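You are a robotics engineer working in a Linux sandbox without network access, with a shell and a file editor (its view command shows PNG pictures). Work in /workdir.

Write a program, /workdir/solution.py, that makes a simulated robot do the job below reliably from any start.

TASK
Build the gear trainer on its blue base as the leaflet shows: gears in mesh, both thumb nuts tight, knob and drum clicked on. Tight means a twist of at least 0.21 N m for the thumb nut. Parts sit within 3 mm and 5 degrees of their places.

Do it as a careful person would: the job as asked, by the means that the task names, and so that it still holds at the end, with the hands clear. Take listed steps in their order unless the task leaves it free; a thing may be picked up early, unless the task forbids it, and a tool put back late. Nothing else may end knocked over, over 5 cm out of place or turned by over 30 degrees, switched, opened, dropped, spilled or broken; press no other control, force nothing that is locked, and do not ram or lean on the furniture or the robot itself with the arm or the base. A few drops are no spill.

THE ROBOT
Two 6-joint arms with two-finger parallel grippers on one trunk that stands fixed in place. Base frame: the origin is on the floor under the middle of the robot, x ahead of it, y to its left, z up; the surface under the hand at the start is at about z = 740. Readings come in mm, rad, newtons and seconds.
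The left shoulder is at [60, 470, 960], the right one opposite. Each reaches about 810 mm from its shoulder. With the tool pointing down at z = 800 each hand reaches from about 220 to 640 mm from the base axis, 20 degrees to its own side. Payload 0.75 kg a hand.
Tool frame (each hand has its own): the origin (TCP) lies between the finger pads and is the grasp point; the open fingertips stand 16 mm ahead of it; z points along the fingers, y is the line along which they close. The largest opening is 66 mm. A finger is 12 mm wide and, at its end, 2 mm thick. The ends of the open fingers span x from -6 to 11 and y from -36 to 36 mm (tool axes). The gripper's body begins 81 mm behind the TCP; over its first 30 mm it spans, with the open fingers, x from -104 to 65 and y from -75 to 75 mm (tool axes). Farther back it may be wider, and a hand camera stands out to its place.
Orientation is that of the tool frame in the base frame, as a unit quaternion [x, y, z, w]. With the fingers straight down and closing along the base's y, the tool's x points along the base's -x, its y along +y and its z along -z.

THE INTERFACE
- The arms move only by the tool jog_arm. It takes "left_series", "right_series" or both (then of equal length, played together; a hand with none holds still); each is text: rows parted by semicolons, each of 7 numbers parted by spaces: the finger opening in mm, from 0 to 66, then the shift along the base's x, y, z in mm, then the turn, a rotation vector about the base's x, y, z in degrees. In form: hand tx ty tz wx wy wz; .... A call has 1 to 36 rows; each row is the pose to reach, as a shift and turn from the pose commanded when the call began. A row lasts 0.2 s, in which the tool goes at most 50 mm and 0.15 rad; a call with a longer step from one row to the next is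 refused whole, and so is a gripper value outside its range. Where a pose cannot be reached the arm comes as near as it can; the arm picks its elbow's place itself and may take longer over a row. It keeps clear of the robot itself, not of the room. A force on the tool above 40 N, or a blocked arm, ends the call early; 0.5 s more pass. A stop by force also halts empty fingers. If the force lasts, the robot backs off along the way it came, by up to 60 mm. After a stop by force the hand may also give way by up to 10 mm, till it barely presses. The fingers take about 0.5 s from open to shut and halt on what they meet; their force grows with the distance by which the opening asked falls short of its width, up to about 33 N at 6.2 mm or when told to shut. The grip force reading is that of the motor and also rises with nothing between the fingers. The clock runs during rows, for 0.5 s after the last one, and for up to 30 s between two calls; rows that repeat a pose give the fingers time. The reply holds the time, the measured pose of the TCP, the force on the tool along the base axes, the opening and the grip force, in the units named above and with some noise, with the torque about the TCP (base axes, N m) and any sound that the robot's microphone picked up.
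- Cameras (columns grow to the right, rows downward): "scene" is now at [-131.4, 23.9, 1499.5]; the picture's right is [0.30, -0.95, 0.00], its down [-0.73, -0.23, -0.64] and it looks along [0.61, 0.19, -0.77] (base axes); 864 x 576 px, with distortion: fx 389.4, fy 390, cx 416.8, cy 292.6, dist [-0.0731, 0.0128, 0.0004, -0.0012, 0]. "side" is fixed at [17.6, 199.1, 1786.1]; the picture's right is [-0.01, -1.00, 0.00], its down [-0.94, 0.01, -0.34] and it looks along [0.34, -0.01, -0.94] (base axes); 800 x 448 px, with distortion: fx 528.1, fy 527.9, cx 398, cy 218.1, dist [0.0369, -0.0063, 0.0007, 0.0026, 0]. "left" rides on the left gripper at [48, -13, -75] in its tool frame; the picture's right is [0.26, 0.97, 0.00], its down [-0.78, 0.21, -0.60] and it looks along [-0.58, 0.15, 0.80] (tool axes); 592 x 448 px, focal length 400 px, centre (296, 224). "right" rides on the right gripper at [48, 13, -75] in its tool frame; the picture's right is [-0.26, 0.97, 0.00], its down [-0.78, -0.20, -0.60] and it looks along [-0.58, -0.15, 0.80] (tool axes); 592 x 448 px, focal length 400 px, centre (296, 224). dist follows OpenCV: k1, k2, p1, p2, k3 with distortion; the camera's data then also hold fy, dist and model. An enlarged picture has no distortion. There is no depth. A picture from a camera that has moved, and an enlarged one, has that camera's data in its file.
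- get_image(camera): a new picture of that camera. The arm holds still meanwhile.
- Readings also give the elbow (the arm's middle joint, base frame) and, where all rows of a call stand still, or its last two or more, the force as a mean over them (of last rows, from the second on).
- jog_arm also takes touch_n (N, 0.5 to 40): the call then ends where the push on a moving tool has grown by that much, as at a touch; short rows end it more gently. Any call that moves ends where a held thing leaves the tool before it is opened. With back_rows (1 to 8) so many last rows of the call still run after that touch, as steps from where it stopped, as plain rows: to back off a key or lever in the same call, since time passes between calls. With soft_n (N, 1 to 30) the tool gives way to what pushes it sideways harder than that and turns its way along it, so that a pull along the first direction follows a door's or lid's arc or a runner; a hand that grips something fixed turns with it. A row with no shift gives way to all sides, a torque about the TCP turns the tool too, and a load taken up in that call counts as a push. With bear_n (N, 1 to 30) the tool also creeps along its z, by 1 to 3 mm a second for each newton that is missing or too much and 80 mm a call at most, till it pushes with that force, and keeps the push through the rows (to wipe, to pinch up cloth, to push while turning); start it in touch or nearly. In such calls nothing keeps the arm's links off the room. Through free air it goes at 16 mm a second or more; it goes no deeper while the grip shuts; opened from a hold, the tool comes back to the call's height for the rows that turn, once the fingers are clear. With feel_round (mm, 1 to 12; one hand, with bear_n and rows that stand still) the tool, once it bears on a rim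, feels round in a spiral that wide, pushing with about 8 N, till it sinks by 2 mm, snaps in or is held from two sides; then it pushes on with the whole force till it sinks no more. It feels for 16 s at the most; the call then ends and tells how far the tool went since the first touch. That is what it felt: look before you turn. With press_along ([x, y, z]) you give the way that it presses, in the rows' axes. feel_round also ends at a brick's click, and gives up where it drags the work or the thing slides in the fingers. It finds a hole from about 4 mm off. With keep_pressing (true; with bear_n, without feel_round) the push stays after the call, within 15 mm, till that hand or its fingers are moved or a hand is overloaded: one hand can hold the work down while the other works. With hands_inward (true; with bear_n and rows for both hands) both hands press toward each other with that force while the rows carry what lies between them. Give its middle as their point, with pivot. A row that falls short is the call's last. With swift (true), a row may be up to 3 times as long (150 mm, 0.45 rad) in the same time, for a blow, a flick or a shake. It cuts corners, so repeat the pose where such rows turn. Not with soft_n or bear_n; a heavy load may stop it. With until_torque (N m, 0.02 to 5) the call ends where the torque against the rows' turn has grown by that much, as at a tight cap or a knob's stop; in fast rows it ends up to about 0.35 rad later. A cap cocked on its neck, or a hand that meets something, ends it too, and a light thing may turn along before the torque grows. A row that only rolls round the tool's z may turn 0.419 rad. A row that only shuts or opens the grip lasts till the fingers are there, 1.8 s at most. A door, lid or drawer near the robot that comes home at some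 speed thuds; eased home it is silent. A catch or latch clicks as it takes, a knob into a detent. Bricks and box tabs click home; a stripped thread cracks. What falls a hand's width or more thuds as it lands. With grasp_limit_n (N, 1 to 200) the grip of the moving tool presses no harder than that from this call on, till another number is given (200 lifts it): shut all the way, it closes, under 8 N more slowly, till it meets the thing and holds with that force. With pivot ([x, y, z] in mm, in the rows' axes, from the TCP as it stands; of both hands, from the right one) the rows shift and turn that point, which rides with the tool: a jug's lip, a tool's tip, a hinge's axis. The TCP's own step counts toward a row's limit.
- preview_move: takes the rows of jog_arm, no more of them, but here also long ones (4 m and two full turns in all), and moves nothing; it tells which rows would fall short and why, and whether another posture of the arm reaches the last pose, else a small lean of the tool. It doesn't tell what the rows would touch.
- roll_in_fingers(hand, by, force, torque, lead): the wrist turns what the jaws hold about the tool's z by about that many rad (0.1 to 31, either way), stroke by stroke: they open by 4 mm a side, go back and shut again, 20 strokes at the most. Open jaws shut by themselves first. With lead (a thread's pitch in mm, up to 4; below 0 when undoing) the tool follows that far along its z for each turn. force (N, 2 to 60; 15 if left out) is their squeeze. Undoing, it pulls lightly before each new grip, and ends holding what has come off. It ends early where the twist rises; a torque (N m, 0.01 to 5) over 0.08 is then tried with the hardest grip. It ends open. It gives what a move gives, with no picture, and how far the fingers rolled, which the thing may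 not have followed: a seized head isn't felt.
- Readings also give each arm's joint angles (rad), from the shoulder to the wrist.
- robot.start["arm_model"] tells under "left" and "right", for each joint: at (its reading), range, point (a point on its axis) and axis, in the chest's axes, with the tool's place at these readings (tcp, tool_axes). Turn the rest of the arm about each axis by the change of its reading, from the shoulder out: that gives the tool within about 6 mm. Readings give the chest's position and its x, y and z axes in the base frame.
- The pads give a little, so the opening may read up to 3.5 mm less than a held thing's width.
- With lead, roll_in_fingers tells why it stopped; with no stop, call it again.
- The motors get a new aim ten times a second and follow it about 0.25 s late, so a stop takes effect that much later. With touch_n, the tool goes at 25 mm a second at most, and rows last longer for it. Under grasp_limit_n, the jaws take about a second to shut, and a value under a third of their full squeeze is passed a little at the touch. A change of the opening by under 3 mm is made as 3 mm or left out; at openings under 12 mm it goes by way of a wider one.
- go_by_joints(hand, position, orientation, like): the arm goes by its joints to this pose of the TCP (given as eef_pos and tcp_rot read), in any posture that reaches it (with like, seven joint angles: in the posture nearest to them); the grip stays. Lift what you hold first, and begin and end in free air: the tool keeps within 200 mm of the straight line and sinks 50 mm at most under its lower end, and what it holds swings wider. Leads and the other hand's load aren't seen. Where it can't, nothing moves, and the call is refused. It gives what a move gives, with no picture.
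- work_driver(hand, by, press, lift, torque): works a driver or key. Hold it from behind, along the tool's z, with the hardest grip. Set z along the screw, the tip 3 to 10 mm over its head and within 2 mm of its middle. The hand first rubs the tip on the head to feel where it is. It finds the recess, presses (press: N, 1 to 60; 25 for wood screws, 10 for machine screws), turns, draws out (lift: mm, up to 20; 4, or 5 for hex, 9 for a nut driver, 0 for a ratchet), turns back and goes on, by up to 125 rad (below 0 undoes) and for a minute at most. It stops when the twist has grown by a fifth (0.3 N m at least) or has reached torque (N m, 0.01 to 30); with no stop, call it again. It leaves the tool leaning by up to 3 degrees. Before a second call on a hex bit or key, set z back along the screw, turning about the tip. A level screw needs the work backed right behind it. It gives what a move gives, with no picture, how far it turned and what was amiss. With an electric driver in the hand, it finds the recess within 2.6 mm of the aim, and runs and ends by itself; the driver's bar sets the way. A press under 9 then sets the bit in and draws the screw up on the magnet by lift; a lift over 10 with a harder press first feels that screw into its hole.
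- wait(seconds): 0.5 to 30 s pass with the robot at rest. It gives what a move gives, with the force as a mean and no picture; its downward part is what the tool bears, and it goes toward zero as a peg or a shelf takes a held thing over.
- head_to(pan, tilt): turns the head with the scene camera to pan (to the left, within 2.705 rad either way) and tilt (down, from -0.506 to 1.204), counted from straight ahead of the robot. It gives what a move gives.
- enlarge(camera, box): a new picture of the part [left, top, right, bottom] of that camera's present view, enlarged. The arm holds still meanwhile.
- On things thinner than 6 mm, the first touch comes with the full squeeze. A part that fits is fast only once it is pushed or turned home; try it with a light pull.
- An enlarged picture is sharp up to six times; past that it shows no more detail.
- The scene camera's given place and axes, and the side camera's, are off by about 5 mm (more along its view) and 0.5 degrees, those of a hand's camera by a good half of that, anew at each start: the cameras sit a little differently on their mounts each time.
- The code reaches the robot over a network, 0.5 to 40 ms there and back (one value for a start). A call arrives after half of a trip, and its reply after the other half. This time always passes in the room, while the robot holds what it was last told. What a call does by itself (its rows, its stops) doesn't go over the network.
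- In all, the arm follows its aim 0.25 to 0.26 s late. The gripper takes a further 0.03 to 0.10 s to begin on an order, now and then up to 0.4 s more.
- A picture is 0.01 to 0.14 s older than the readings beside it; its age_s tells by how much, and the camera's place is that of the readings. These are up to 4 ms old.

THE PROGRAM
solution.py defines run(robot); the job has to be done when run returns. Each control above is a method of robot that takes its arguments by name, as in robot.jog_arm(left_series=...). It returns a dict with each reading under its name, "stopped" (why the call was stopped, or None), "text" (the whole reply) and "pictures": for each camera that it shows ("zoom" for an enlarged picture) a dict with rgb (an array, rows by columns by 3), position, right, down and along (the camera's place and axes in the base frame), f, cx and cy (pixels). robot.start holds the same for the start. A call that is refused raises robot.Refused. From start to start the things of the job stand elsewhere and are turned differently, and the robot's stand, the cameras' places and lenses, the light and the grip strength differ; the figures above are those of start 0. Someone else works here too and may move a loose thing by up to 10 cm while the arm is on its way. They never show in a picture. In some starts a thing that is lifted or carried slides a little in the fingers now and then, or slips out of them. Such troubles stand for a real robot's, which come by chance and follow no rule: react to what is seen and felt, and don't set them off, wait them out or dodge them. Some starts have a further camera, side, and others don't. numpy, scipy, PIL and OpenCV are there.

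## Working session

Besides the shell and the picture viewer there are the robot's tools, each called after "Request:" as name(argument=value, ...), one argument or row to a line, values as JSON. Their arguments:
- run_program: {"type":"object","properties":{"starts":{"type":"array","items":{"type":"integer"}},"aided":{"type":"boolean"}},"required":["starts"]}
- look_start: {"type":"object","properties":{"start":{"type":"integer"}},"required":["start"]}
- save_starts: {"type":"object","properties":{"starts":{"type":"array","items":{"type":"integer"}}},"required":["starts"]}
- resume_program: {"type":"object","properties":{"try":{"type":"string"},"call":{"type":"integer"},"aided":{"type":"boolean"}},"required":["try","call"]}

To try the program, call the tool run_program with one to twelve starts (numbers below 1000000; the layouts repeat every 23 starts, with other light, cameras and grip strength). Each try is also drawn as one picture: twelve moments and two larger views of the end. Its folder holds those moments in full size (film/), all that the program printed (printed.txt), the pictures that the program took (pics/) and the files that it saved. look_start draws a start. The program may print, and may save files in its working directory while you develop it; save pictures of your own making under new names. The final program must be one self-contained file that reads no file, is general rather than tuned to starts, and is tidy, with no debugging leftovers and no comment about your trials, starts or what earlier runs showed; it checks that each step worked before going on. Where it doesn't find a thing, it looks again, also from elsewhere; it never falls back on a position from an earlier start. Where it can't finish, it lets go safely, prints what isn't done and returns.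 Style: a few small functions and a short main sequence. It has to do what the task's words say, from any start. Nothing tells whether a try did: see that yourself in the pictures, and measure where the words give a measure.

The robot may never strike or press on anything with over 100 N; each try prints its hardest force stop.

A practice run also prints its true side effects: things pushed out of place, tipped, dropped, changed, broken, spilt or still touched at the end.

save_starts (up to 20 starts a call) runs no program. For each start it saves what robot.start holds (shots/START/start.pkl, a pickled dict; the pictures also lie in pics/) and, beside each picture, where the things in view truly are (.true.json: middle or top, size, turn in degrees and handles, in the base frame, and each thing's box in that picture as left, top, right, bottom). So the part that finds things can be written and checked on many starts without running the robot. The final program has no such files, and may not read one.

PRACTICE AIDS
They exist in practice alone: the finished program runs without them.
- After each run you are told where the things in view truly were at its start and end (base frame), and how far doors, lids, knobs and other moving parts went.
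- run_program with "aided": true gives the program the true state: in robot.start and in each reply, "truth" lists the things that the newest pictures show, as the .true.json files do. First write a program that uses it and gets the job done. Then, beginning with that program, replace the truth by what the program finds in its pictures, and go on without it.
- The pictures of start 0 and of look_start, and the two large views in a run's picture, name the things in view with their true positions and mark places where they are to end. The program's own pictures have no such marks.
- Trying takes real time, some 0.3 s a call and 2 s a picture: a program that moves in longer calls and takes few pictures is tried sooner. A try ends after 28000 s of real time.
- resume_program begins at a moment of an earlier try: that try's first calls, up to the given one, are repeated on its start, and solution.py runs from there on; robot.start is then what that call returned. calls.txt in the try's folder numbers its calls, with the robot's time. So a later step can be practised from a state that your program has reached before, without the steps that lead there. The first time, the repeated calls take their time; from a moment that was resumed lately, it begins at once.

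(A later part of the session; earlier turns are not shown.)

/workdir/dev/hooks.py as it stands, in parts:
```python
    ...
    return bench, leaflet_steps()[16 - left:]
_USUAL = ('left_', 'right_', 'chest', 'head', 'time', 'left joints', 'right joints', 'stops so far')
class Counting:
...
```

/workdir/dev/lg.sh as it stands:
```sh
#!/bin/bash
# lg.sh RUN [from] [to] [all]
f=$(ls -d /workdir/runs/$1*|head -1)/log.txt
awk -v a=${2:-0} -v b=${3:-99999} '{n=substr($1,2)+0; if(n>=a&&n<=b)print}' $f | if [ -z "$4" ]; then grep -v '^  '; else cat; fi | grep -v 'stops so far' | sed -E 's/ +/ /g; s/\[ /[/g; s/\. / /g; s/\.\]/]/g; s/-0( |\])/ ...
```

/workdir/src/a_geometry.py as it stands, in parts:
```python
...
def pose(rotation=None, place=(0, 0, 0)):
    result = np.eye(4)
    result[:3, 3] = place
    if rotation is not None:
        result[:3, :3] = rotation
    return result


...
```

```bash
cd /workdir; for n in 0 1 2 4 5 7; do echo "== $n"; dev/lg.sh 019_start$n | grep -E "TROUBLE|NOT HOME|WAIT|FAST|TEXT|CRASH|END|over |push|look round" | grep -v "torque grew" | cut -c1-170; done
```

```text
== 0
c329 t578 over thumb nut left 0 0.00
c405 t786 FAST 1.00 counted 0 seen [-0.1 -0.3 -0.4]
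c432 t845 over thumb nut left 0 0.66
c588 t1165 FAST 1.00 counted 0 seen [-0.1 0.1 -0.5]
c618 t1224 over knob left 0 0.00
c623 t1234 push 0 [1.3 -0.1 -0.3] [2.7 -1.5 10.3] None
c624 t1236 push 8 [1.1 0.1 -0.6] [3.5 -1.1 17.6] None
c625 t1237 TEXT heard: snap
c625 t1237 push 15 [1.2 0.4 -1.6] [4.4 -2.5 25.6] None
c652 t1289 over drum left 0 0.00
c661 t1314 push 0 [1.3 0.3 -0.6] [7.3 -5.6 11.3] None
c662 t1316 push 8 [1.4 0.3 -0.8] [6.5 -4.9 18.4] None
c663 t1317 push 15 [1.1 0.3 -0.9] [0.4 -0.3 23.4] None
c664 t1318 TEXT heard: snap
c664 t1318 push 21 [1.2 0.8 -2 ] [7.3 -5.5 31.4] None
c668 t1327 END real 1335.77 cpu 52.13
== 1
c152 t280 TROUBLE the red gear isn't where it was
c333 t607 TEXT stopped in row 6 (left hand): the held thing left the tool; the commanded pose is now the measured one
c333 t607 TROUBLE the bush slipped out of the fingers
c353 t639 TROUBLE the fingers missed the bush
c394 t719 TEXT heard: thud
c394 t719 TEXT stopped in row 11 (left hand): the held thing left the tool; the commanded pose is now the measured one
c394 t719 TROUBLE the bush slipped out of the fingers
c415 t766 TEXT left hand out of reach, approached as far as the arm can: row 14 (row 14: joint 2 at its end (1 is at the shoulder); short by 14.0 mm and 0.0 rad)
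c417 t768 TEXT left hand out of reach, approached as far as the arm can: row 1 (row 1: joint 2 at its end (1 is at the shoulder); short by 21.0 mm and 0.0 rad)
c418 t768 TEXT left hand out of reach, approached as far as the arm can: row 1 (row 1: joint 2 at its end (1 is at the shoulder); short by 23.0 mm and 0.0 rad)
c419 t769 TEXT left hand out of reach, approached as far as the arm can: row 1 (row 1: joint 2 at its end (1 is at the shoulder); short by 26.0 mm and 0.0 rad)
c420 t770 TEXT left hand out of reach, approached as far as the arm can: row 1 (row 1: joint 2 at its end (1 is at the shoulder); short by 29.0 mm and 0.0 rad)
c421 t770 TEXT left hand out of reach, approached as far as the arm can: row 1 (row 1: joint 2 at its end (1 is at the shoulder); short by 28.0 mm and 0.0 rad)
c422 t771 TEXT left hand out of reach, approached as far as the arm can: row 1 (row 1: joint 2 at its end (1 is at the shoulder); short by 28.0 mm and 0.0 rad)
c422 t771 TROUBLE the left hand can't get to its place
c423 t772 TEXT left hand out of reach, approached as far as the arm can: row 1 (row 1: joint 2 at its end (1 is at the shoulder); short by 20.0 mm and 0.017 rad)
c424 t775 TEXT left hand out of reach, approached as far as the arm can: row 10 (row 10: the arm would meet the robot's body; short by 3.0 mm and 0.052 rad)
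c425 t776 TEXT left hand out of reach, approached as far as the arm can: row 1 (row 1: the arm would meet the robot's body; short by 14.0 mm and 0.0 rad)
c427 t777 TEXT left hand out of reach, approached as far as the arm can: row 1 (row 1: the arm would meet the robot's body; short by 44.0 mm and 0.0 rad)
c428 t777 TEXT left hand out of reach, approached as far as the arm can: row 1 (row 1: the arm would meet the robot's body; short by 5.0 mm and 0.035 rad)
c429 t778 TEXT left hand out of reach, approached as far as the arm can: row 1 (row 1: the arm would meet the robot's body; short by 43.0 mm and 0.017 rad)
c430 t779 TEXT left hand out of reach, approached as far as the arm can: row 1 (row 1: the arm would meet the robot's body; short by 6.0 mm and 0.035 rad)
c431 t780 TEXT left hand out of reach, approached as far as the arm can: row 1 (row 1: the arm would meet the robot's body; short by 42.0 mm and 0.017 rad)
c432 t780 TEXT left hand out of reach, approached as far as the arm can: row 1 (row 1: the arm would meet the robot's body; short by 5.0 mm and 0.035 rad)
c433 t781 TEXT left hand out of reach, approached as far as the arm can: row 1 (row 1: the arm would meet the robot's body; short by 42.0 mm and 0.017 rad)
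c434 t782 TEXT left hand out of reach, approached as far as the arm can: row 1 (row 1: the arm would meet the robot's body; short by 5.0 mm and 0.035 rad)
c435 t783 TEXT left hand out of reach, approached as far as the arm can: row 1 (row 1: the arm would meet the robot's body; short by 43.0 mm and 0.017 rad)
c436 t783 TEXT left hand out of reach, approached as far as the arm can: row 1 (row 1: the arm would meet the robot's body; short by 6.0 mm and 0.035 rad)
c437 t784 TEXT left hand out of reach, approached as far as the arm can: row 1 (row 1: the arm would meet the robot's body; short by 41.0 mm and 0.017 rad)
c438 t785 TEXT left hand out of reach, approached as far as the arm can: row 1 (row 1: the arm would meet the robot's body; short by 4.0 mm and 0.035 rad)
c438 t785 TROUBLE the left hand can't get to its place
c439 t786 TEXT left hand out of reach, approached as far as the arm can: row 1 (row 1: the arm would meet the robot's body; short by 39.0 mm and 0.017 rad)
c439 t786 TEXT the left forearm leant on something, up to 5 N
c440 t787 TEXT left hand out of reach, approached as far as the arm can: row 2 (row 2: the arm would meet the robot's body; short by 3.0 mm and 0.017 rad)
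c440 t787 TEXT the left forearm leant on something, up to 5 N
c442 t788 TEXT left hand out of reach, approached as far as the arm can: row 1 (row 1: the arm would meet the robot's body; short by 43.0 mm and 0.017 rad)
c442 t788 TEXT the left forearm leant on something, up to 5 N
c443 t788 TEXT left hand out of reach, approached as far as the arm can: row 1 (row 1: the arm would meet the robot's body; short by 5.0 mm and 0.035 rad)
c443 t788 TEXT the left forearm leant on something, up to 5 N
c444 t789 TEXT left hand out of reach, approached as far as the arm can: row 1 (row 1: the arm would meet the robot's body; short by 44.0 mm and 0.017 rad)
c444 t789 TEXT the left forearm leant on something, up to 5 N
c445 t790 TEXT left hand out of reach, approached as far as the arm can: row 1 (row 1: the arm would meet the robot's body; short by 6.0 mm and 0.035 rad)
c445 t790 TEXT the left forearm leant on something, up to 5 N
c446 t791 TEXT left hand out of reach, approached as far as the arm can: row 1 (row 1: the arm would meet the robot's body; short by 44.0 mm and 0.017 rad)
c446 t791 TEXT the left forearm leant on something, up to 5 N
c447 t792 TEXT left hand out of reach, approached as far as the arm can: row 1 (row 1: the arm would meet the robot's body; short by 6.0 mm and 0.035 rad)
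c447 t792 TEXT the left forearm leant on something, up to 5 N
c448 t792 TEXT left hand out of reach, approached as far as the arm can: row 1 (row 1: the arm would meet the robot's body; short by 43.0 mm and 0.017 rad)
c448 t792 TEXT the left forearm leant on something, up to 5 N
c449 t793 TEXT left hand out of reach, approached as far as the arm can: row 1 (row 1: the arm would meet the robot's body; short by 6.0 mm and 0.035 rad)
c449 t793 TEXT the left forearm leant on something, up to 5 N
c450 t794 TEXT left hand out of reach, approached as far as the arm can: row 1 (row 1: the arm would meet the robot's body; short by 42.0 mm and 0.017 rad)
c450 t794 TEXT the left forearm leant on something, up to 5 N
c451 t794 TEXT left hand out of reach, approached as far as the arm can: row 1 (row 1: the arm would meet the robot's body; short by 6.0 mm and 0.035 rad)
c451 t794 TEXT the left forearm leant on something, up to 5 N
c452 t795 TEXT left hand out of reach, approached as far as the arm can: row 1 (row 1: the arm would meet the robot's body; short by 41.0 mm and 0.017 rad)
c452 t795 TEXT the left forearm leant on something, up to 5 N
c453 t796 TEXT left hand out of reach, approached as far as the arm can: row 1 (row 1: the arm would meet the robot's body; short by 5.0 mm and 0.035 rad)
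c453 t796 TEXT the left forearm leant on something, up to 5 N
c453 t796 TROUBLE the left hand can't get to its place
c454 t797 TEXT left hand out of reach, approached as far as the arm can: row 1 (row 1: the arm would meet the robot's body; short by 42.0 mm and 0.017 rad)
c454 t797 TEXT the left forearm leant on something, up to 5 N
c455 t798 TEXT left hand out of reach, approached as far as the arm can: row 2 (row 2: the arm would meet the robot's body; short by 4.0 mm and 0.017 rad)
c455 t798 TEXT the left forearm leant on something, up to 5 N
c457 t799 TEXT left hand out of reach, approached as far as the arm can: row 1 (row 1: the arm would meet the robot's body; short by 44.0 mm and 0.017 rad)
c457 t799 TEXT the left forearm leant on something, up to 5 N
c458 t800 TEXT left hand out of reach, approached as far as the arm can: row 1 (row 1: the arm would meet the robot's body; short by 6.0 mm and 0.035 rad)
c458 t800 TEXT the left forearm leant on something, up to 5 N
c459 t800 TEXT left hand out of reach, approached as far as the arm can: row 1 (row 1: the arm would meet the robot's body; short by 43.0 mm and 0.017 rad)
c459 t800 TEXT the left forearm leant on something, up to 5 N
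c460 t801 TEXT left hand out of reach, approached as far as the arm can: row 1 (row 1: the arm would meet the robot's body; short by 6.0 mm and 0.035 rad)
c460 t801 TEXT the left forearm leant on something, up to 5 N
c461 t802 TEXT left hand out of reach, approached as far as the arm can: row 1 (row 1: the arm would meet the robot's body; short by 42.0 mm and 0.017 rad)
c461 t802 TEXT the left forearm leant on something, up to 5 N
c462 t803 TEXT left hand out of reach, approached as far as the arm can: row 1 (row 1: the arm would meet the robot's body; short by 6.0 mm and 0.035 rad)
c462 t803 TEXT the left forearm leant on something, up to 5 N
c463 t803 TEXT left hand out of reach, approached as far as the arm can: row 1 (row 1: the arm would meet the robot's body; short by 44.0 mm and 0.017 rad)
c463 t803 TEXT the left forearm leant on something, up to 5 N
c464 t804 TEXT left hand out of reach, approached as far as the arm can: row 1 (row 1: the arm would meet the robot's body; short by 6.0 mm and 0.035 rad)
c464 t804 TEXT the left forearm leant on something, up to 5 N
c465 t805 TEXT left hand out of reach, approached as far as the arm can: row 1 (row 1: the arm would meet the robot's body; short by 43.0 mm and 0.017 rad)
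c465 t805 TEXT the left forearm leant on something, up to 5 N
c466 t806 TEXT left hand out of reach, approached as far as the arm can: row 1 (row 1: the arm would meet the robot's body; short by 6.0 mm and 0.035 rad)
c466 t806 TEXT the left forearm leant on something, up to 5 N
c467 t806 TEXT left hand out of reach, approached as far as the arm can: row 1 (row 1: the arm would meet the robot's body; short by 43.0 mm and 0.017 rad)
c467 t806 TEXT the left forearm leant on something, up to 5 N
c468 t807 TEXT left hand out of reach, approached as far as the arm can: row 1 (row 1: the arm would meet the robot's body; short by 5.0 mm and 0.035 rad)
c468 t807 TEXT the left forearm leant on something, up to 5 N
c468 t807 TROUBLE the left hand can't get to its place
c469 t808 TEXT left hand out of reach, approached as far as the arm can: row 1 (row 1: the arm would meet the robot's body; short by 41.0 mm and 0.017 rad)
c469 t808 TEXT the left forearm leant on something, up to 5 N
c470 t809 TEXT left hand out of reach, approached as far as the arm can: row 1 (row 1: the arm would meet the robot's body; short by 3.0 mm and 0.017 rad)
c470 t809 TEXT the left forearm leant on something, up to 5 N
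c472 t810 TEXT left hand out of reach, approached as far as the arm can: row 1 (row 1: the arm would meet the robot's body; short by 42.0 mm and 0.017 rad)
c472 t810 TEXT the left forearm leant on something, up to 5 N
c473 t810 TEXT left hand out of reach, approached as far as the arm can: row 1 (row 1: the arm would meet the robot's body; short by 6.0 mm and 0.035 rad)
c473 t810 TEXT the left forearm leant on something, up to 6 N
c474 t811 TEXT left hand out of reach, approached as far as the arm can: row 1 (row 1: the arm would meet the robot's body; short by 43.0 mm and 0.017 rad)
c474 t811 TEXT the left forearm leant on something, up to 6 N
c475 t812 TEXT left hand out of reach, approached as far as the arm can: row 1 (row 1: the arm would meet the robot's body; short by 5.0 mm and 0.035 rad)
c475 t812 TEXT the left forearm leant on something, up to 6 N
c476 t813 TEXT left hand out of reach, approached as far as the arm can: row 1 (row 1: the arm would meet the robot's body; short by 42.0 mm and 0.017 rad)
c476 t813 TEXT the left forearm leant on something, up to 6 N
c477 t814 TEXT left hand out of reach, approached as far as the arm can: row 1 (row 1: the arm would meet the robot's body; short by 5.0 mm and 0.035 rad)
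c477 t814 TEXT the left forearm leant on something, up to 6 N
c478 t814 TEXT left hand out of reach, approached as far as the arm can: row 1 (row 1: the arm would meet the robot's body; short by 42.0 mm and 0.017 rad)
c478 t814 TEXT the left forearm leant on something, up to 6 N
c479 t815 TEXT left hand out of reach, approached as far as the arm can: row 1 (row 1: the arm would meet the robot's body; short by 5.0 mm and 0.035 rad)
c479 t815 TEXT the left forearm leant on something, up to 6 N
c480 t816 TEXT left hand out of reach, approached as far as the arm can: row 1 (row 1: the arm would meet the robot's body; short by 43.0 mm and 0.017 rad)
c480 t816 TEXT the left forearm leant on something, up to 6 N
c481 t816 TEXT left hand out of reach, approached as far as the arm can: row 1 (row 1: the arm would meet the robot's body; short by 5.0 mm and 0.035 rad)
c481 t816 TEXT the left forearm leant on something, up to 6 N
c482 t817 TEXT left hand out of reach, approached as far as the arm can: row 1 (row 1: the arm would meet the robot's body; short by 43.0 mm and 0.017 rad)
c482 t817 TEXT the left forearm leant on something, up to 6 N
c483 t818 TEXT left hand out of reach, approached as far as the arm can: row 1 (row 1: the arm would meet the robot's body; short by 6.0 mm and 0.035 rad)
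c483 t818 TEXT the left forearm leant on something, up to 6 N
c484 t819 TEXT left hand out of reach, approached as far as the arm can: row 1 (row 1: the arm would meet the robot's body; short by 41.0 mm and 0.017 rad)
c484 t819 TEXT the left forearm leant on something, up to 6 N
c485 t820 TEXT left hand out of reach, approached as far as the arm can: row 1 (row 1: the arm would meet the robot's body; short by 3.0 mm and 0.017 rad)
c485 t820 TEXT the left forearm leant on something, up to 6 N
c487 t821 TEXT left hand out of reach, approached as far as the arm can: row 1 (row 1: the arm would meet the robot's body; short by 43.0 mm and 0.017 rad)
c487 t821 TEXT the left forearm leant on something, up to 6 N
c488 t822 TEXT left hand out of reach, approached as far as the arm can: row 1 (row 1: the arm would meet the robot's body; short by 5.0 mm and 0.035 rad)
c488 t822 TEXT the left forearm leant on something, up to 6 N
c489 t822 TEXT left hand out of reach, approached as far as the arm can: row 1 (row 1: the arm would meet the robot's body; short by 43.0 mm and 0.017 rad)
c489 t822 TEXT the left forearm leant on something, up to 6 N
c490 t823 TEXT left hand out of reach, approached as far as the arm can: row 1 (row 1: the arm would meet the robot's body; short by 6.0 mm and 0.035 rad)
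c490 t823 TEXT the left forearm leant on something, up to 6 N
c491 t824 TEXT left hand out of reach, approached as far as the arm can: row 1 (row 1: the arm would meet the robot's body; short by 44.0 mm and 0.017 rad)
c491 t824 TEXT the left forearm leant on something, up to 6 N
c492 t824 TEXT left hand out of reach, approached as far as the arm can: row 1 (row 1: the arm would meet the robot's body; short by 6.0 mm and 0.035 rad)
c492 t824 TEXT the left forearm leant on something, up to 6 N
c493 t825 TEXT left hand out of reach, approached as far as the arm can: row 1 (row 1: the arm would meet the robot's body; short by 42.0 mm and 0.017 rad)
c493 t825 TEXT the left forearm leant on something, up to 6 N
c494 t826 TEXT left hand out of reach, approached as far as the arm can: row 1 (row 1: the arm would meet the robot's body; short by 5.0 mm and 0.035 rad)
c494 t826 TEXT the left forearm leant on something, up to 6 N
c495 t827 TEXT left hand out of reach, approached as far as the arm can: row 1 (row 1: the arm would meet the robot's body; short by 42.0 mm and 0.017 rad)
c495 t827 TEXT the left forearm leant on something, up to 6 N
c496 t828 TEXT left hand out of reach, approached as far as the arm can: row 1 (row 1: the arm would meet the robot's body; short by 6.0 mm and 0.035 rad)
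c496 t828 TEXT the left forearm leant on something, up to 6 N
c497 t828 TEXT left hand out of reach, approached as far as the arm can: row 1 (row 1: the arm would meet the robot's body; short by 43.0 mm and 0.017 rad)
c497 t828 TEXT the left forearm leant on something, up to 6 N
c498 t829 TEXT left hand out of reach, approached as far as the arm can: row 1 (row 1: the arm would meet the robot's body; short by 5.0 mm and 0.035 rad)
c498 t829 TEXT the left forearm leant on something, up to 6 N
c499 t830 TEXT left hand out of reach, approached as far as the arm can: row 1 (row 1: the arm would meet the robot's body; short by 41.0 mm and 0.017 rad)
c499 t830 TEXT the left forearm leant on something, up to 6 N
c500 t831 TEXT left hand out of reach, approached as far as the arm can: row 3 (row 3: the arm would meet the robot's body; short by 8.0 mm and 0.017 rad)
c500 t831 TEXT the left forearm leant on something, up to 6 N
c502 t832 TEXT left hand out of reach, approached as far as the arm can: row 1 (row 1: the arm would meet the robot's body; short by 43.0 mm and 0.017 rad)
c502 t832 TEXT the left forearm leant on something, up to 6 N
c503 t833 TEXT left hand out of reach, approached as far as the arm can: row 1 (row 1: the arm would meet the robot's body; short by 6.0 mm and 0.035 rad)
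c503 t833 TEXT the left forearm leant on something, up to 6 N
c504 t834 TEXT left hand out of reach, approached as far as the arm can: row 1 (row 1: the arm would meet the robot's body; short by 43.0 mm and 0.017 rad)
c504 t834 TEXT the left forearm leant on something, up to 6 N
c505 t834 TEXT left hand out of reach, approached as far as the arm can: row 1 (row 1: the arm would meet the robot's body; short by 6.0 mm and 0.035 rad)
c505 t834 TEXT the left forearm leant on something, up to 6 N
c506 t835 TEXT left hand out of reach, approached as far as the arm can: row 1 (row 1: the arm would meet the robot's body; short by 42.0 mm and 0.017 rad)
c506 t835 TEXT the left forearm leant on something, up to 6 N
c507 t836 TEXT left hand out of reach, approached as far as the arm can: row 1 (row 1: the arm would meet the robot's body; short by 6.0 mm and 0.035 rad)
c507 t836 TEXT the left forearm leant on something, up to 6 N
c508 t837 TEXT left hand out of reach, approached as far as the arm can: row 1 (row 1: the arm would meet the robot's body; short by 44.0 mm and 0.017 rad)
c508 t837 TEXT the left forearm leant on something, up to 6 N
c509 t837 TEXT left hand out of reach, approached as far as the arm can: row 1 (row 1: the arm would meet the robot's body; short by 5.0 mm and 0.035 rad)
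c509 t837 TEXT the left forearm leant on something, up to 6 N
c510 t838 TEXT left hand out of reach, approached as far as the arm can: row 1 (row 1: the arm would meet the robot's body; short by 41.0 mm and 0.017 rad)
c510 t838 TEXT the left forearm leant on something, up to 6 N
c511 t839 TEXT left hand out of reach, approached as far as the arm can: row 1 (row 1: the arm would meet the robot's body; short by 5.0 mm and 0.035 rad)
c511 t839 TEXT the left forearm leant on something, up to 6 N
c512 t840 TEXT left hand out of reach, approached as far as the arm can: row 1 (row 1: the arm would meet the robot's body; short by 43.0 mm and 0.017 rad)
c512 t840 TEXT the left forearm leant on something, up to 6 N
c513 t840 TEXT left hand out of reach, approached as far as the arm can: row 1 (row 1: the arm would meet the robot's body; short by 5.0 mm and 0.035 rad)
c513 t840 TEXT the left forearm leant on something, up to 6 N
c514 t840 END real 714.34 cpu 72.50
== 2
c366 t680 over thumb nut left 0 0.00
c464 t932 TEXT stopped in row 5 (left hand): the force on the tool passed its limit at 49 N (the readings are from after the stop); the commanded pose is now the measured
c490 t982 FAST 1.00 counted 0 seen [-0.4 0 -0.2]
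c513 t1028 over thumb nut right 0 1.41
c627 t1291 FAST 1.00 counted 0 seen [0 0 -1.2]
c649 t1334 over knob left 0 0.00
c654 t1343 push 0 [0.6 -0.7 0.2] [2.7 -2 9.2] None
c655 t1344 push 8 [0.6 -0.7 -0.1] [-6.6 7.3 15.5] None
c656 t1345 TEXT heard: snap
c656 t1345 push 15 [0.6 -0.4 -1.1] [6.4 -5.6 26.1] None
c686 t1396 over drum left 10 10.75
c696 t1420 push 0 [1.2 -1.4 1.8] [-3.4 4.9 7.1] None
c697 t1422 push 8 [0.8 -0.9 1.2] [-1.9 1.7 16.5] None
c698 t1423 TEXT heard: snap
c698 t1423 push 15 [-0.2 0 -0.1] [3.2 -4.9 23.3] None
c702 t1433 END real 1464.99 cpu 66.36
== 4
c163 t327 TROUBLE the white gear doesn't go in
c215 t437 TEXT stopped in row 5 (right hand): the held thing left the tool; the commanded pose is now the measured one
c215 t437 TROUBLE the red gear slipped out of the fingers
c360 t694 TEXT stopped in row 6 (right hand): the held thing left the tool; the commanded pose is now the measured one
c360 t694 TROUBLE the bush slipped out of the fingers
c488 t940 over thumb nut right 0 5.22
c565 t1148 FAST 1.00 counted 0.01 seen [-0.1 -0.2 -0.7]
c583 t1179 over thumb nut right 0 0.00
c659 t1397 FAST 1.00 counted 0 seen [-0.1 -0.4 0.4]
c664 t1409 TROUBLE the knob isn't where it was
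c697 t1456 over knob right 0 0.09
c703 t1465 push 0 [1.1 -0.2 0.8] [-6.9 -6.6 6.7] None
c704 t1466 push 8 [0.8 -0.5 0.6] [-6.9 -7.4 15.9] None
c705 t1468 push 15 [0.9 -0.6 0.4] [2.3 0.7 24.9] None
c706 t1469 TEXT heard: snap
c706 t1469 push 21 [0.8 -0.9 -0.2] [-9.1 -9.6 23.9] None
c729 t1503 over drum right 0 0.00
c735 t1512 push 0 [1.7 1 0.4] [3.3 2.6 10.6] None
c736 t1514 TEXT heard: snap
c736 t1514 push 8 [1.1 0.1 -0.7] [-3.9 -3.2 17.4] None
c740 t1522 END real 1415.33 cpu 94.76
== 5
c378 t704 over thumb nut left 0 0.35
c486 t959 FAST 1.00 counted 0 seen [0.1 0.2 -0.1]
c507 t998 over thumb nut right 0 1.41
c663 t1316 TEXT stopped in row 17 (right hand): the held thing left the tool; the commanded pose is now the measured one
c677 t1331 FAST 0.00 counted 0 seen [0.1 -0.1 -2.1]
c677 t1331 TROUBLE the thumb nut isn't fast
c677 t1331 over thumb nut right 0 1.30
c685 t1354 TEXT stopped in row 22 (right hand): the held thing left the tool; the commanded pose is now the measured one
c719 t1408 TEXT stopped in row 14 (right hand): the held thing left the tool; the commanded pose is now the measured one
c736 t1434 TEXT stopped in row 18 (right hand): the held thing left the tool; the commanded pose is now the measured one
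c754 t1464 TEXT stopped in row 10 (right hand): the force on the tool passed its limit at 44 N (the readings are from after the stop); the commanded pose is now the measu
c771 t1494 TEXT stopped in row 3 (right hand): the held thing left the tool; the commanded pose is now the measured one
c792 t1530 TEXT stopped in row 14 (right hand): the force on the tool passed its limit at 40 N (the readings are from after the stop); the commanded pose is now the measu
c820 t1567 FAST 1.00 counted 0 seen [0.5 -0.4 -6.2]
c848 t1614 over knob left 5 6.73
c857 t1638 push 0 [0.3 0.6 1.3] [-0.6 0.7 -3.3] None
c858 t1639 push 8 [0 1.2 0.8] [12.3 -10.9 5.9] None
c859 t1640 push 15 [0.4 0.7 -1 ] [-11.9 10.3 18.1] None
c860 t1642 push 21 [-0.7 1.5 -0.7] [13.2 -12.5 17.4] None
c861 t1643 TEXT heard: snap
c861 t1643 TEXT stopped in row 4 (left hand): the force on the tool passed its limit at 40 N (the readings are from after the stop); the commanded pose is now the measure
c861 t1643 push 26 [0.1 2.1 1.3] [-15.2 14.3 -0.9] stopped in row 4 (left hand): the force on the tool passed its limit at 40 N (the readings are from after the stop); th
c863 t1646 TEXT left hand out of reach, approached as far as the arm can: row 4 (row 4: the arm is stretched; short by 31.0 mm and 0.017 rad)
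c886 t1685 over drum right 10 11.87
c894 t1705 push 0 [0.6 0.3 -0.4] [12.1 10.3 9.6] None
c895 t1706 push 8 [-0.1 -0.3 -1 ] [-7.5 -6.9 10.7] None
c896 t1707 push 15 [-0.8 -0.9 -1.8] [2.4 1.7 19.7] None
c897 t1708 push 21 [-2.2 -2.1 -1.7] [6 6.4 14.2] None
c898 t1710 TEXT heard: snap
c898 t1710 push 26 [-1.7 -2 -2.1] [-11.4 -11.2 27.2] None
c902 t1720 END real 1904.95 cpu 62.57
== 7
c392 t754 TEXT right hand out of reach, approached as far as the arm can: row 18 (row 18: joint 5 at its end (1 is at the shoulder); short by 5.0 mm and 0.017 rad)
c412 t787 over thumb nut left 0 0.49
c549 t1080 FAST 1.00 counted 0 seen [-0.4 0.4 -0.4]
c577 t1130 over thumb nut right 0 1.61
c663 t1346 FAST 1.00 counted 0 seen [-0.2 -0.1 0.4]
c706 t1421 over knob left 10 10.69
c719 t1451 push 0 [0.1 -1.4 1.2] [7.4 -7.8 10.3] None
c720 t1453 TEXT heard: snap
c720 t1453 push 8 [-0.5 -0.3 -0.3] [1.3 -1.4 16.6] None
c752 t1517 over drum right 10 12.47
c759 t1527 push 0 [2.5 1.1 1.3] [8.5 9.6 11.2] None
c760 t1528 push 8 [0.6 -0.7 0.7] [11.6 11.7 18.1] None
c761 t1530 TEXT heard: snap
c761 t1530 push 15 [0.3 -0.8 0.2] [-10.7 -13.1 18.8] None
c765 t1539 END real 1500.19 cpu 54.83
```

View /workdir/runs/019_start1/film.png

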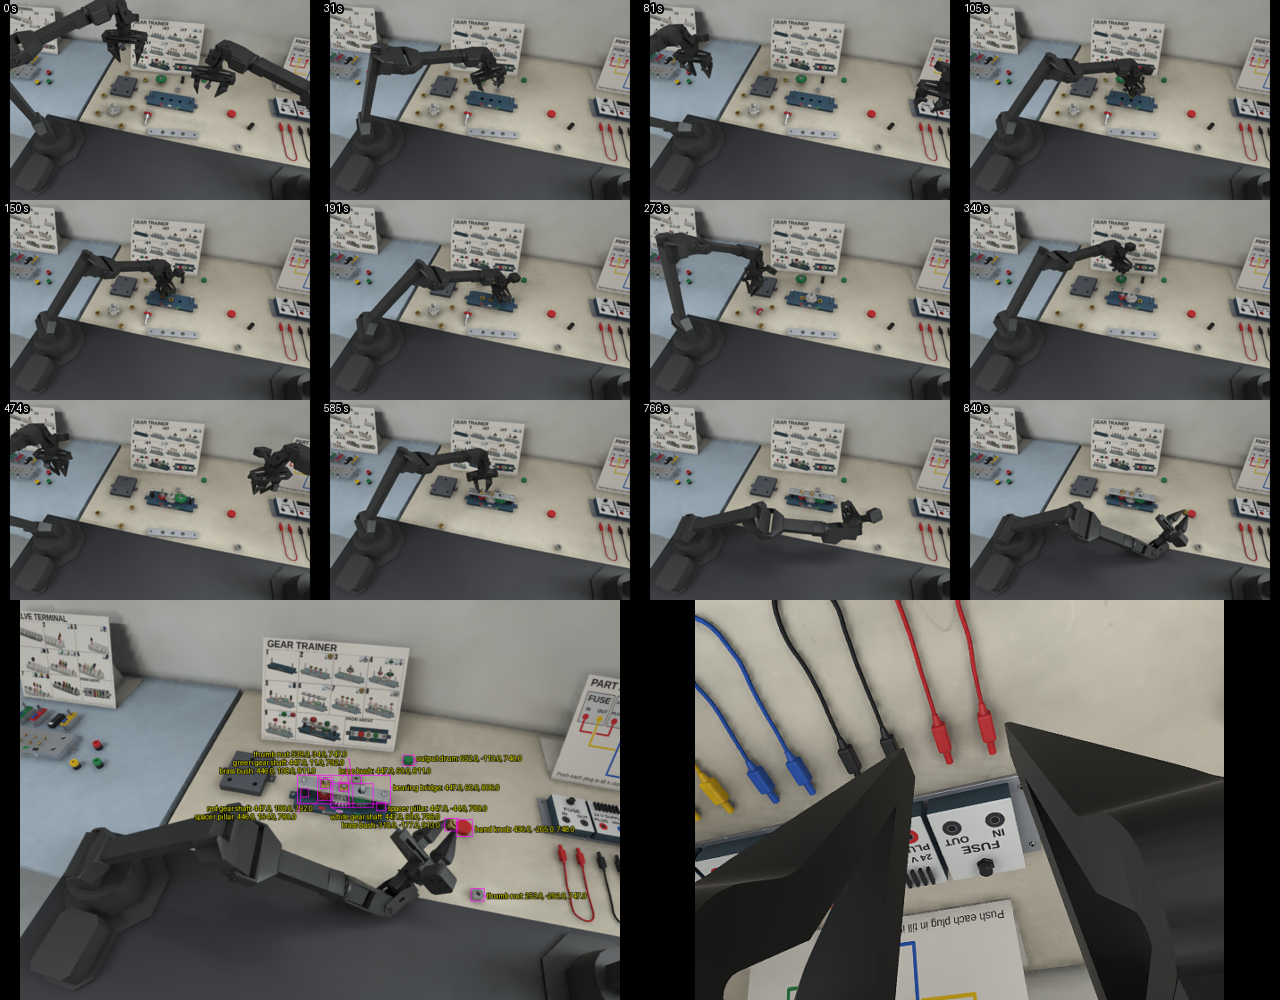

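```bash
cd /workdir && cat > dev/lg.sh <<'E'
#!/bin/bash
# lg.sh RUN [from] [to] [all]
f=$(ls -d /workdir/runs/$1*|head -1)/log.txt
awk -v a=${2:-0} -v b=${3:-99999} '{n=substr($1,2)+0; if(n>=a&&n<=b)print}' $f | if [ -z "$4" ]; then grep -v '^  '; else cat; fi | grep -v 'stops so far' | sed -E 's/ +/ /g; s/\[ /[/g; s/\. / /g; s/\.\]/]/g; s/-0( |\])/0\1/g; s/; the commanded pose.*//; s/, approached as far as the arm can//; s/ \(the readings are from.*//; s/ \(1 is at the shoulder\)//' | cut -c1-200
E
cat > dev/tr.sh <<'E'
#!/bin/bash
# tr.sh RUNPREFIX : troubles per start
for d in /workdir/runs/$1*; do r=$(basename $d); echo "== $r"; /workdir/dev/lg.sh $r | grep -E "TROUBLE|NOT HOME|WAIT|FAST|TEXT|CRASH|look round" | grep -vE "torque grew|snap|left the tool" | cut -c1-150 | head -${2:-14}; done
E
chmod +x dev/tr.sh; dev/lg.sh 019_start1 322 422 all | grep -v "sight left base" | cut -c1-190
```

```text
 c323 t586 move left free miss [-1.3 0.8 -1 -0.1 -0.1 -0.4] q [-0.4 7.5 -17.5 -0.6 12.1 8.4] hd [1 -1 -1 -1 1 1] F [1.9 -0.3 -5.9] gap 34.30 
c324 t586 sight left bush span 12.79 rough 0.70 score 0.73 off [-0.4 0.3 0.2 0 -0.2 0 ] [ov108 n324]
c324 t586 DONE bush 0.41 0.25 0.15
c324 t586 CHECKPOINT 11 cpu 53.13
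c324 t586 LEG bush -48.00 [231.7 269.6 750.9] tilt 0.09 left 1.21 last lean -14.91 slack 18
 c326 t597 move left free miss [1 0.9 0.3 0 -0.1 -0.1] q [2.7 0.6 0.1 1.4 -0.9 3 ] hd [-1 1 1 1 -1 -1] F [0.8 -0.2 4.7] gap 44.40 
c327 t597 sight left bush span 20 rough 0.73 score 0.70 off [2.3 3.2 0 0 0 0 ] [ov109 n327]
 c328 t601 move left free miss [-0.3 -0.9 -0.2 -0.1 -0.1 0.1] q [-2.9 -0.5 -0.1 -2.7 2.9 -2.7] hd [1 1 1 1 -1 -1] F [2.1 -1.6 4 ] gap 44.40 
c329 t601 sight left bush span 5 rough 0.73 score 0.74 off [0.1 -0.4 0 0 0 0 ] [ov110 n329]
 c330 t602 move left free miss [0.4 -0.4 0.2 0.1 -0.1 0 ] q [-1.9 0.1 1.9 4.6 -0.5 -5.7] hd [-1 1 1 1 -1 -1] F [1.6 -0.1 4.4] gap 44.40 
 c331 t604 move left free miss [0.6 0.1 -0.1 0.2 -0.2 0.3] q [-1.2 0.6 -0.1 4.9 3.5 -10.1] hd [-1 1 1 1 -1 -1] F [2.2 -1.2 5.3] gap 44.40 
c332 t605 gripped bush gap 24.20 force 32.40 in tool [7.6 -0.2 27 ] planned [8.3 0 26.9]
c333 t607 TEXT stopped in row 6 (left hand): the held thing left the tool
c333 t607 TROUBLE the bush slipped out of the fingers
c333 t607 CHECKPOINT 11 cpu 54.40
 c335 t615 move left free miss [1.7 -1.7 3.3 0.6 -0.4 -0.5] q [-3.7 -10.5 30.4 12.6 -23.9 2.9] hd [1 1 -1 -1 1 1] F [-9.3 12.6 -1.7] gap 65.50 
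c336 t615 sight left bush span 12.82 rough 0.08 score 0.15 off [-0.1 0 -1.7 0 -0.1 0 ] [ov112 n336]
 c338 t622 move left free miss [-0.6 -1.1 0.6 0.2 -0.4 0.3] q [-6.4 7.6 -4.3 2.8 4.5 -13 ] hd [-1 -1 1 1 1 -1] F [3.6 1.5 0.1] gap 65.50 
c344 t622 LEG bush -48.00 [222 316 750.8] tilt 0.05 left 1.65 last lean 20.03 slack 18
 c346 t630 move left free miss [1 -0.2 -0.1 -0.3 0 0.2] q [4 -0.2 0.7 -3.8 2.9 3.6] hd [1 1 1 1 -1 -1] F [2.7 -0.8 4.6] gap 43.40 
c347 t630 sight left bush span 20 rough 0.72 score 0.56 off [7 6.2 0 0 0 0 ] [ov113 n347]
 c348 t633 move left free miss [0.9 -0.6 0.5 0.3 0.3 -0.4] q [-2.1 -5 9.7 4.2 -12.2 0.9] hd [1 1 1 1 -1 -1] F [1.5 -1.4 3.4] gap 43.40 
c349 t633 sight left bush span 5 rough 0.58 score 0.47 off [0.6 0 0.1 0 0 0 ] [ov114 n349]
 c350 t635 move left free miss [0.2 1 -1.1 0.1 0.2 0.2] q [4.1 -5.6 1.5 -0.2 -0.9 1.1] hd [-1 1 1 1 -1 -1] F [0.4 -1.8 3.3] gap 43.40 
 c351 t636 move left free miss [0 0.7 0 0.2 0.2 0.5] q [3.5 -1.2 0.7 -1.4 -3.2 -4.6] hd [1 1 1 1 -1 -1] F [0.7 -1.6 3.6] gap 43.40 
c352 t637 gripped bush gap 16.80 force 33.40 in tool [-3.3 -0.7 26.6] planned [-3 0 26.6]
c353 t639 TROUBLE the fingers missed the bush
c353 t639 CHECKPOINT 11 cpu 56.22
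 c355 t646 move left free miss [-1.6 0.7 1.2 0 0.2 0.2] q [-1.1 6.1 -6.8 -1.7 -1.1 -3.7] hd [1 1 -1 -1 1 -1] F [-9.7 13 -1.7] gap 65.80 
c356 t646 sight left bush span 12.82 rough 0.08 score 0.00 off [-0.6 0 -13.1 0 0.2 -0.1] [ov116 n356]
 c358 t653 move left free miss [-0.6 -0.9 0 0.3 -0.3 -0.1] q [-5.7 5.6 -4.4 3 5.7 -4.7] hd [-1 -1 1 1 1 -1] F [4.4 0.4 -0.5] gap 65.80 
c364 t653 LEG bush -48.00 [226.1 319.7 746.1] tilt 179.90 left 26.80 [387.3 246.3 753 ] lean 45.08 slack 18
 c366 t665 move left free miss [1.7 0.7 -1.7 -0.3 -0.2 0.3] q [6 -2 -0.1 -1.2 7.7 2.5] hd [1 1 1 -1 -1 -1] F [0.1 -0.8 3.3] gap 43.70 
c367 t665 sight left bush span 20 rough 0.59 score 0.66 off [2.7 2.6 0 0 0 0 ] [ov117 n367]
 c368 t668 move left free miss [-0.8 0.4 0 0.2 0 -0.3] q [-3.2 0.3 -2.4 2.8 0.1 -1.7] hd [1 1 -1 -1 -1 -1] F [-4.5 3.2 4.3] gap 43.70 
c369 t668 sight left bush span 5 rough 0.68 score 0.60 off [0.4 0.1 0 0 0 0 ] [ov118 n369]
 c370 t670 move left free miss [-0.2 0.1 -0.4 0 -0.1 0.2] q [0.9 0 -1.5 -1.4 2.6 -1.6] hd [-1 1 -1 1 -1 -1] F [-5.4 4.1 5.3] gap 43.70 
 c371 t671 move left free miss [0.1 -0.5 0 0.3 0.3 0.2] q [-0.1 -4.5 6 -1.4 -7.6 -2.5] hd [1 1 -1 1 -1 -1] F [-3.1 2.6 5.9] gap 43.70 
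c372 t672 gripped bush gap 24.50 force 32.50 in tool [10 0.4 5.7] planned [9.8 0 5.3]
 c375 t687 move left free miss [0.8 0 -0.8 0.1 0.4 -0.1] q [4.3 0.5 1.7 1.7 8 5.7] hd [-1 1 -1 -1 1 1] F [-2.8 3.8 5.2] gap 24.50 
c376 t687 load left bush first 0.65 score 0.65 off (tool) [0 0 0 0 0 -0.3] [ov120 n376]
 c377 t688 move left free miss [-0.9 -0.4 1 0 0.4 0 ] q [-1 7.9 -1.5 -8.3 8.2 10.1] hd [1 1 -1 -1 1 1] F [-2.5 4.7 5.9] gap 24.50 
c378 t688 load left bush first 0.61 score 0.61 off (tool) [0 0 0 0 0 -0.2] [ov122 n378]
 c379 t690 move left free miss [0 0.3 -1.2 0 0 -0.1] q [1 -3.8 -1.3 7.2 -0.8 -6.7] hd [-1 1 -1 -1 1 1] F [-3.5 4.1 6.7] gap 24.50 
 c380 t691 move left [0 0 0] miss [1.1 -1.3 4.7 0.8 -0.7 -0.4] q [-3.5 7.3 1 -4.4 -12.3 20.2] hd [1 1 -1 -1 1 1] F [-6.8 4.2 16.3] gap 24.50 
 c381 t693 move left [0 0 0] miss [-0.2 -0.5 0.1 0.1 0 -0.2] q [-0.8 0.4 -0.5 1.9 0.2 2.3] hd [1 1 -1 -1 1 1] F [-3.2 4.4 5.6] gap 24.50 
 c383 t696 move left free miss [0.4 -2 -1.1 -0.1 0 -0.3] q [-1.1 -4.8 4.7 4.6 1.2 -1.6] hd [1 -1 1 1 -1 -1] F [2.8 -4.1 -9.6] gap 34.60 
c383 t696 LEG bush -48.00 [395 253.9 753 ] tilt 90.00 left 7.59 last lean -35.00 slack 18
 c386 t707 move left free miss [1 0 1.9 0 0.3 -0.1] q [0.4 -2.4 10.7 1.4 -12 -5.4] hd [-1 -1 1 1 -1 -1] F [12.9 -2.5 -4.3] gap 44.40 
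c387 t707 sight left bush span 20 rough 0.45 score 0.61 off [11.6 -13.8 0.7 -0.5 -0.5 -3.1] [ov123 n387]
 c388 t710 move left free miss [1.3 0.1 0.1 0 -0.1 0.1] q [0.9 -1 3.7 1.8 -0.3 -1.6] hd [1 1 1 1 -1 -1] F [2.5 -0.7 3.4] gap 44.40 
c389 t710 sight left bush span 5.66 rough 0.54 score 0.66 off [-0.2 -0.5 -0.1 -0.1 0.1 -0.5] [ov124 n389]
 c390 t712 move left free miss [-0.7 0.4 0.7 0 0.1 0.2] q [1.3 3 -4.2 -1.9 -0.6 -0.6] hd [1 1 -1 1 -1 -1] F [-5.7 2.4 4.2] gap 44.40 
 c391 t714 move left free miss [-1.3 0.5 0.1 -0.1 0 -0.4] q [0.1 2.4 -5.1 0.5 0.1 7.5] hd [1 1 -1 1 -1 -1] F [-6 3.8 3.8] gap 44.40 
 c392 t715 move left free miss [-0.1 0 -0.5 0 0 0.1] q [-0.2 -0.1 -1.5 -0.5 2.6 -0.6] hd [1 1 -1 1 -1 1] F [-5.4 2.6 2.6] gap 44.40 
c393 t716 gripped bush gap 24.20 force 32.80 in tool [-10.6 0 21.2] planned [-10.4 0 21.6]
c394 t719 TEXT heard: thud
c394 t719 TEXT stopped in row 11 (left hand): the held thing left the tool
c394 t719 TROUBLE the bush slipped out of the fingers
c394 t719 CHECKPOINT 11 cpu 62.89
 c396 t727 move left free miss [3 -2.4 7.8 0.7 -0.5 -0.7] q [-3.2 -13.1 50.4 14.1 -41.9 5.9] hd [1 1 -1 -1 -1 1] F [-10.4 13.1 -1.8] gap 65.80 
c397 t727 sight left bush span 12.83 rough 0.08 score 0.15 off [-0.1 0 -1.5 0 -0.1 0 ] [ov126 n397]
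 c399 t734 move left free miss [-1.4 0.5 2.3 0.4 -0.1 0.3] q [-1.8 8.3 0.9 6 -4.4 -8.6] hd [-1 -1 1 1 1 -1] F [3.5 0.9 -0.9] gap 65.80 
c405 t734 LEG bush -48.00 [405.4 140.8 764.1] tilt 179.98 left 26.66 [342.3 -143.4 753 ] lean 50.01 slack 18
 c407 t749 move left free miss [0.6 -0.8 -0.1 -0.3 -0.5 0.1] q [-1.2 -3.6 1.6 8 -1.5 -12.6] hd [1 1 1 -1 -1 1] F [0.6 -3.1 3.7] gap 43.70 
c408 t749 sight left bush span 20 rough 0.61 score 0.72 off [1 0.5 0 0 0 0 ] [ov127 n408]
 c409 t752 move left free miss [0.9 0 -0.4 0.4 0.1 -0.4] q [1.9 -1.5 1.2 1.8 1.7 9.7] hd [-1 1 1 -1 -1 1] F [-0.1 -1 3.4] gap 43.70 
c410 t752 sight left bush span 5 rough 0.78 score 0.70 off [0.7 -0.4 0 0 0 0 ] [ov128 n410]
 c411 t755 move left free miss [0 -1.1 -1.6 -0.1 0.1 -0.1] q [-0.4 -4.5 3 1.1 3.4 -1.2] hd [1 1 -1 -1 -1 1] F [-3.2 4.9 4 ] gap 43.70 
 c412 t756 move left free miss [-0.3 0.6 0.3 0 -0.1 0.2] q [-0.7 0.7 -1.5 0 -2.8 -3.7] hd [1 1 -1 -1 -1 1] F [-6 9.3 7.7] gap 43.40 
c413 t758 gripped bush gap 24.70 force 33.20 in tool [10.2 0.7 6.4] planned [10.4 0 6 ]
c415 t766 TEXT left hand out of reach: row 14 (row 14: joint 2 at its end; short by 14.0 mm and 0.0 rad)
 c415 t766 move left free miss [-3.4 22.4 70.1 -0.7 0 -0.1] q [2 202.8 -182.2 -5.4 -2 9.8] hd [1 1 -1 -1 -1 1] F [0.5 -4.3 2.8] gap 24.70 
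c416 t766 load left bush first 0.32 score 0.58 off (tool) [0.6 0.1 0.1 -0.1 0.2 -0.3] [ov130 n416]
c417 t768 TEXT left hand out of reach: row 1 (row 1: joint 2 at its end; short by 21.0 mm and 0.0 rad)
 c417 t768 move left free miss [-3.4 22.8 83.3 -0.3 -0.4 0.3] q [0 218.4 -175.6 -3.3 -24.6 28.6] hd [1 1 -1 -1 -1 1] F [-1 6.2 3.2] gap 24.70 
c418 t768 TEXT left hand out of reach: row 1 (row 1: joint 2 at its end; short by 23.0 mm and 0.0 rad)
 c418 t768 move left free miss [-2.8 21.6 85.1 -0.1 -0.7 0 ] q [0.2 212.6 -160.3 -1.9 -26.4 42.5] hd [1 1 -1 -1 -1 1] F [-3.3 20.3 2.7] gap 24.70 
c419 t769 TEXT left hand out of reach: row 1 (row 1: joint 2 at its end; short by 26.0 mm and 0.0 rad)
 c419 t769 move left free miss [-2.8 20.5 89.2 0 -0.7 -0.1] q [-0.1 205 -131.3 -7.1 -37.7 64.2] hd [1 1 -1 -1 -1 1] F [-3 19.7 2.4] gap 24.70 
c420 t770 TEXT left hand out of reach: row 1 (row 1: joint 2 at its end; short by 29.0 mm and 0.0 rad)
 c420 t770 move left free miss [-3.4 20.9 86.3 0.5 -0.4 -0.6] q [0.1 213.6 -155.2 -9.1 -27.3 62.6] hd [1 1 -1 -1 -1 1] F [1.6 -10 -2.3] gap 24.70 
c421 t770 TEXT left hand out of reach: row 1 (row 1: joint 2 at its end; short by 28.0 mm and 0.0 rad)
 c421 t770 move left free miss [-3.5 19.3 90.3 0.6 -0.4 -0.9] q [-0.2 206.5 -127.3 -14.8 -35.5 85.2] hd [1 1 -1 -1 -1 1] F [-1.4 10.2 -1.8] gap 24.70 
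c422 t771 TEXT left hand out of reach: row 1 (row 1: joint 2 at its end; short by 28.0 mm and 0.0 rad)
 c422 t771 move left free miss [-3.3 18.8 92.8 0.6 -0.5 -1 ] q [-0.1 205.1 -116.6 -16.3 -39.4 94.4] hd [1 1 -1 -1 -1 1] F [2.6 -9 -3.5] gap 24.70 
c422 t771 TROUBLE the left hand can't get to its place
c422 t771 CHECKPOINT 11 cpu 69.09
```

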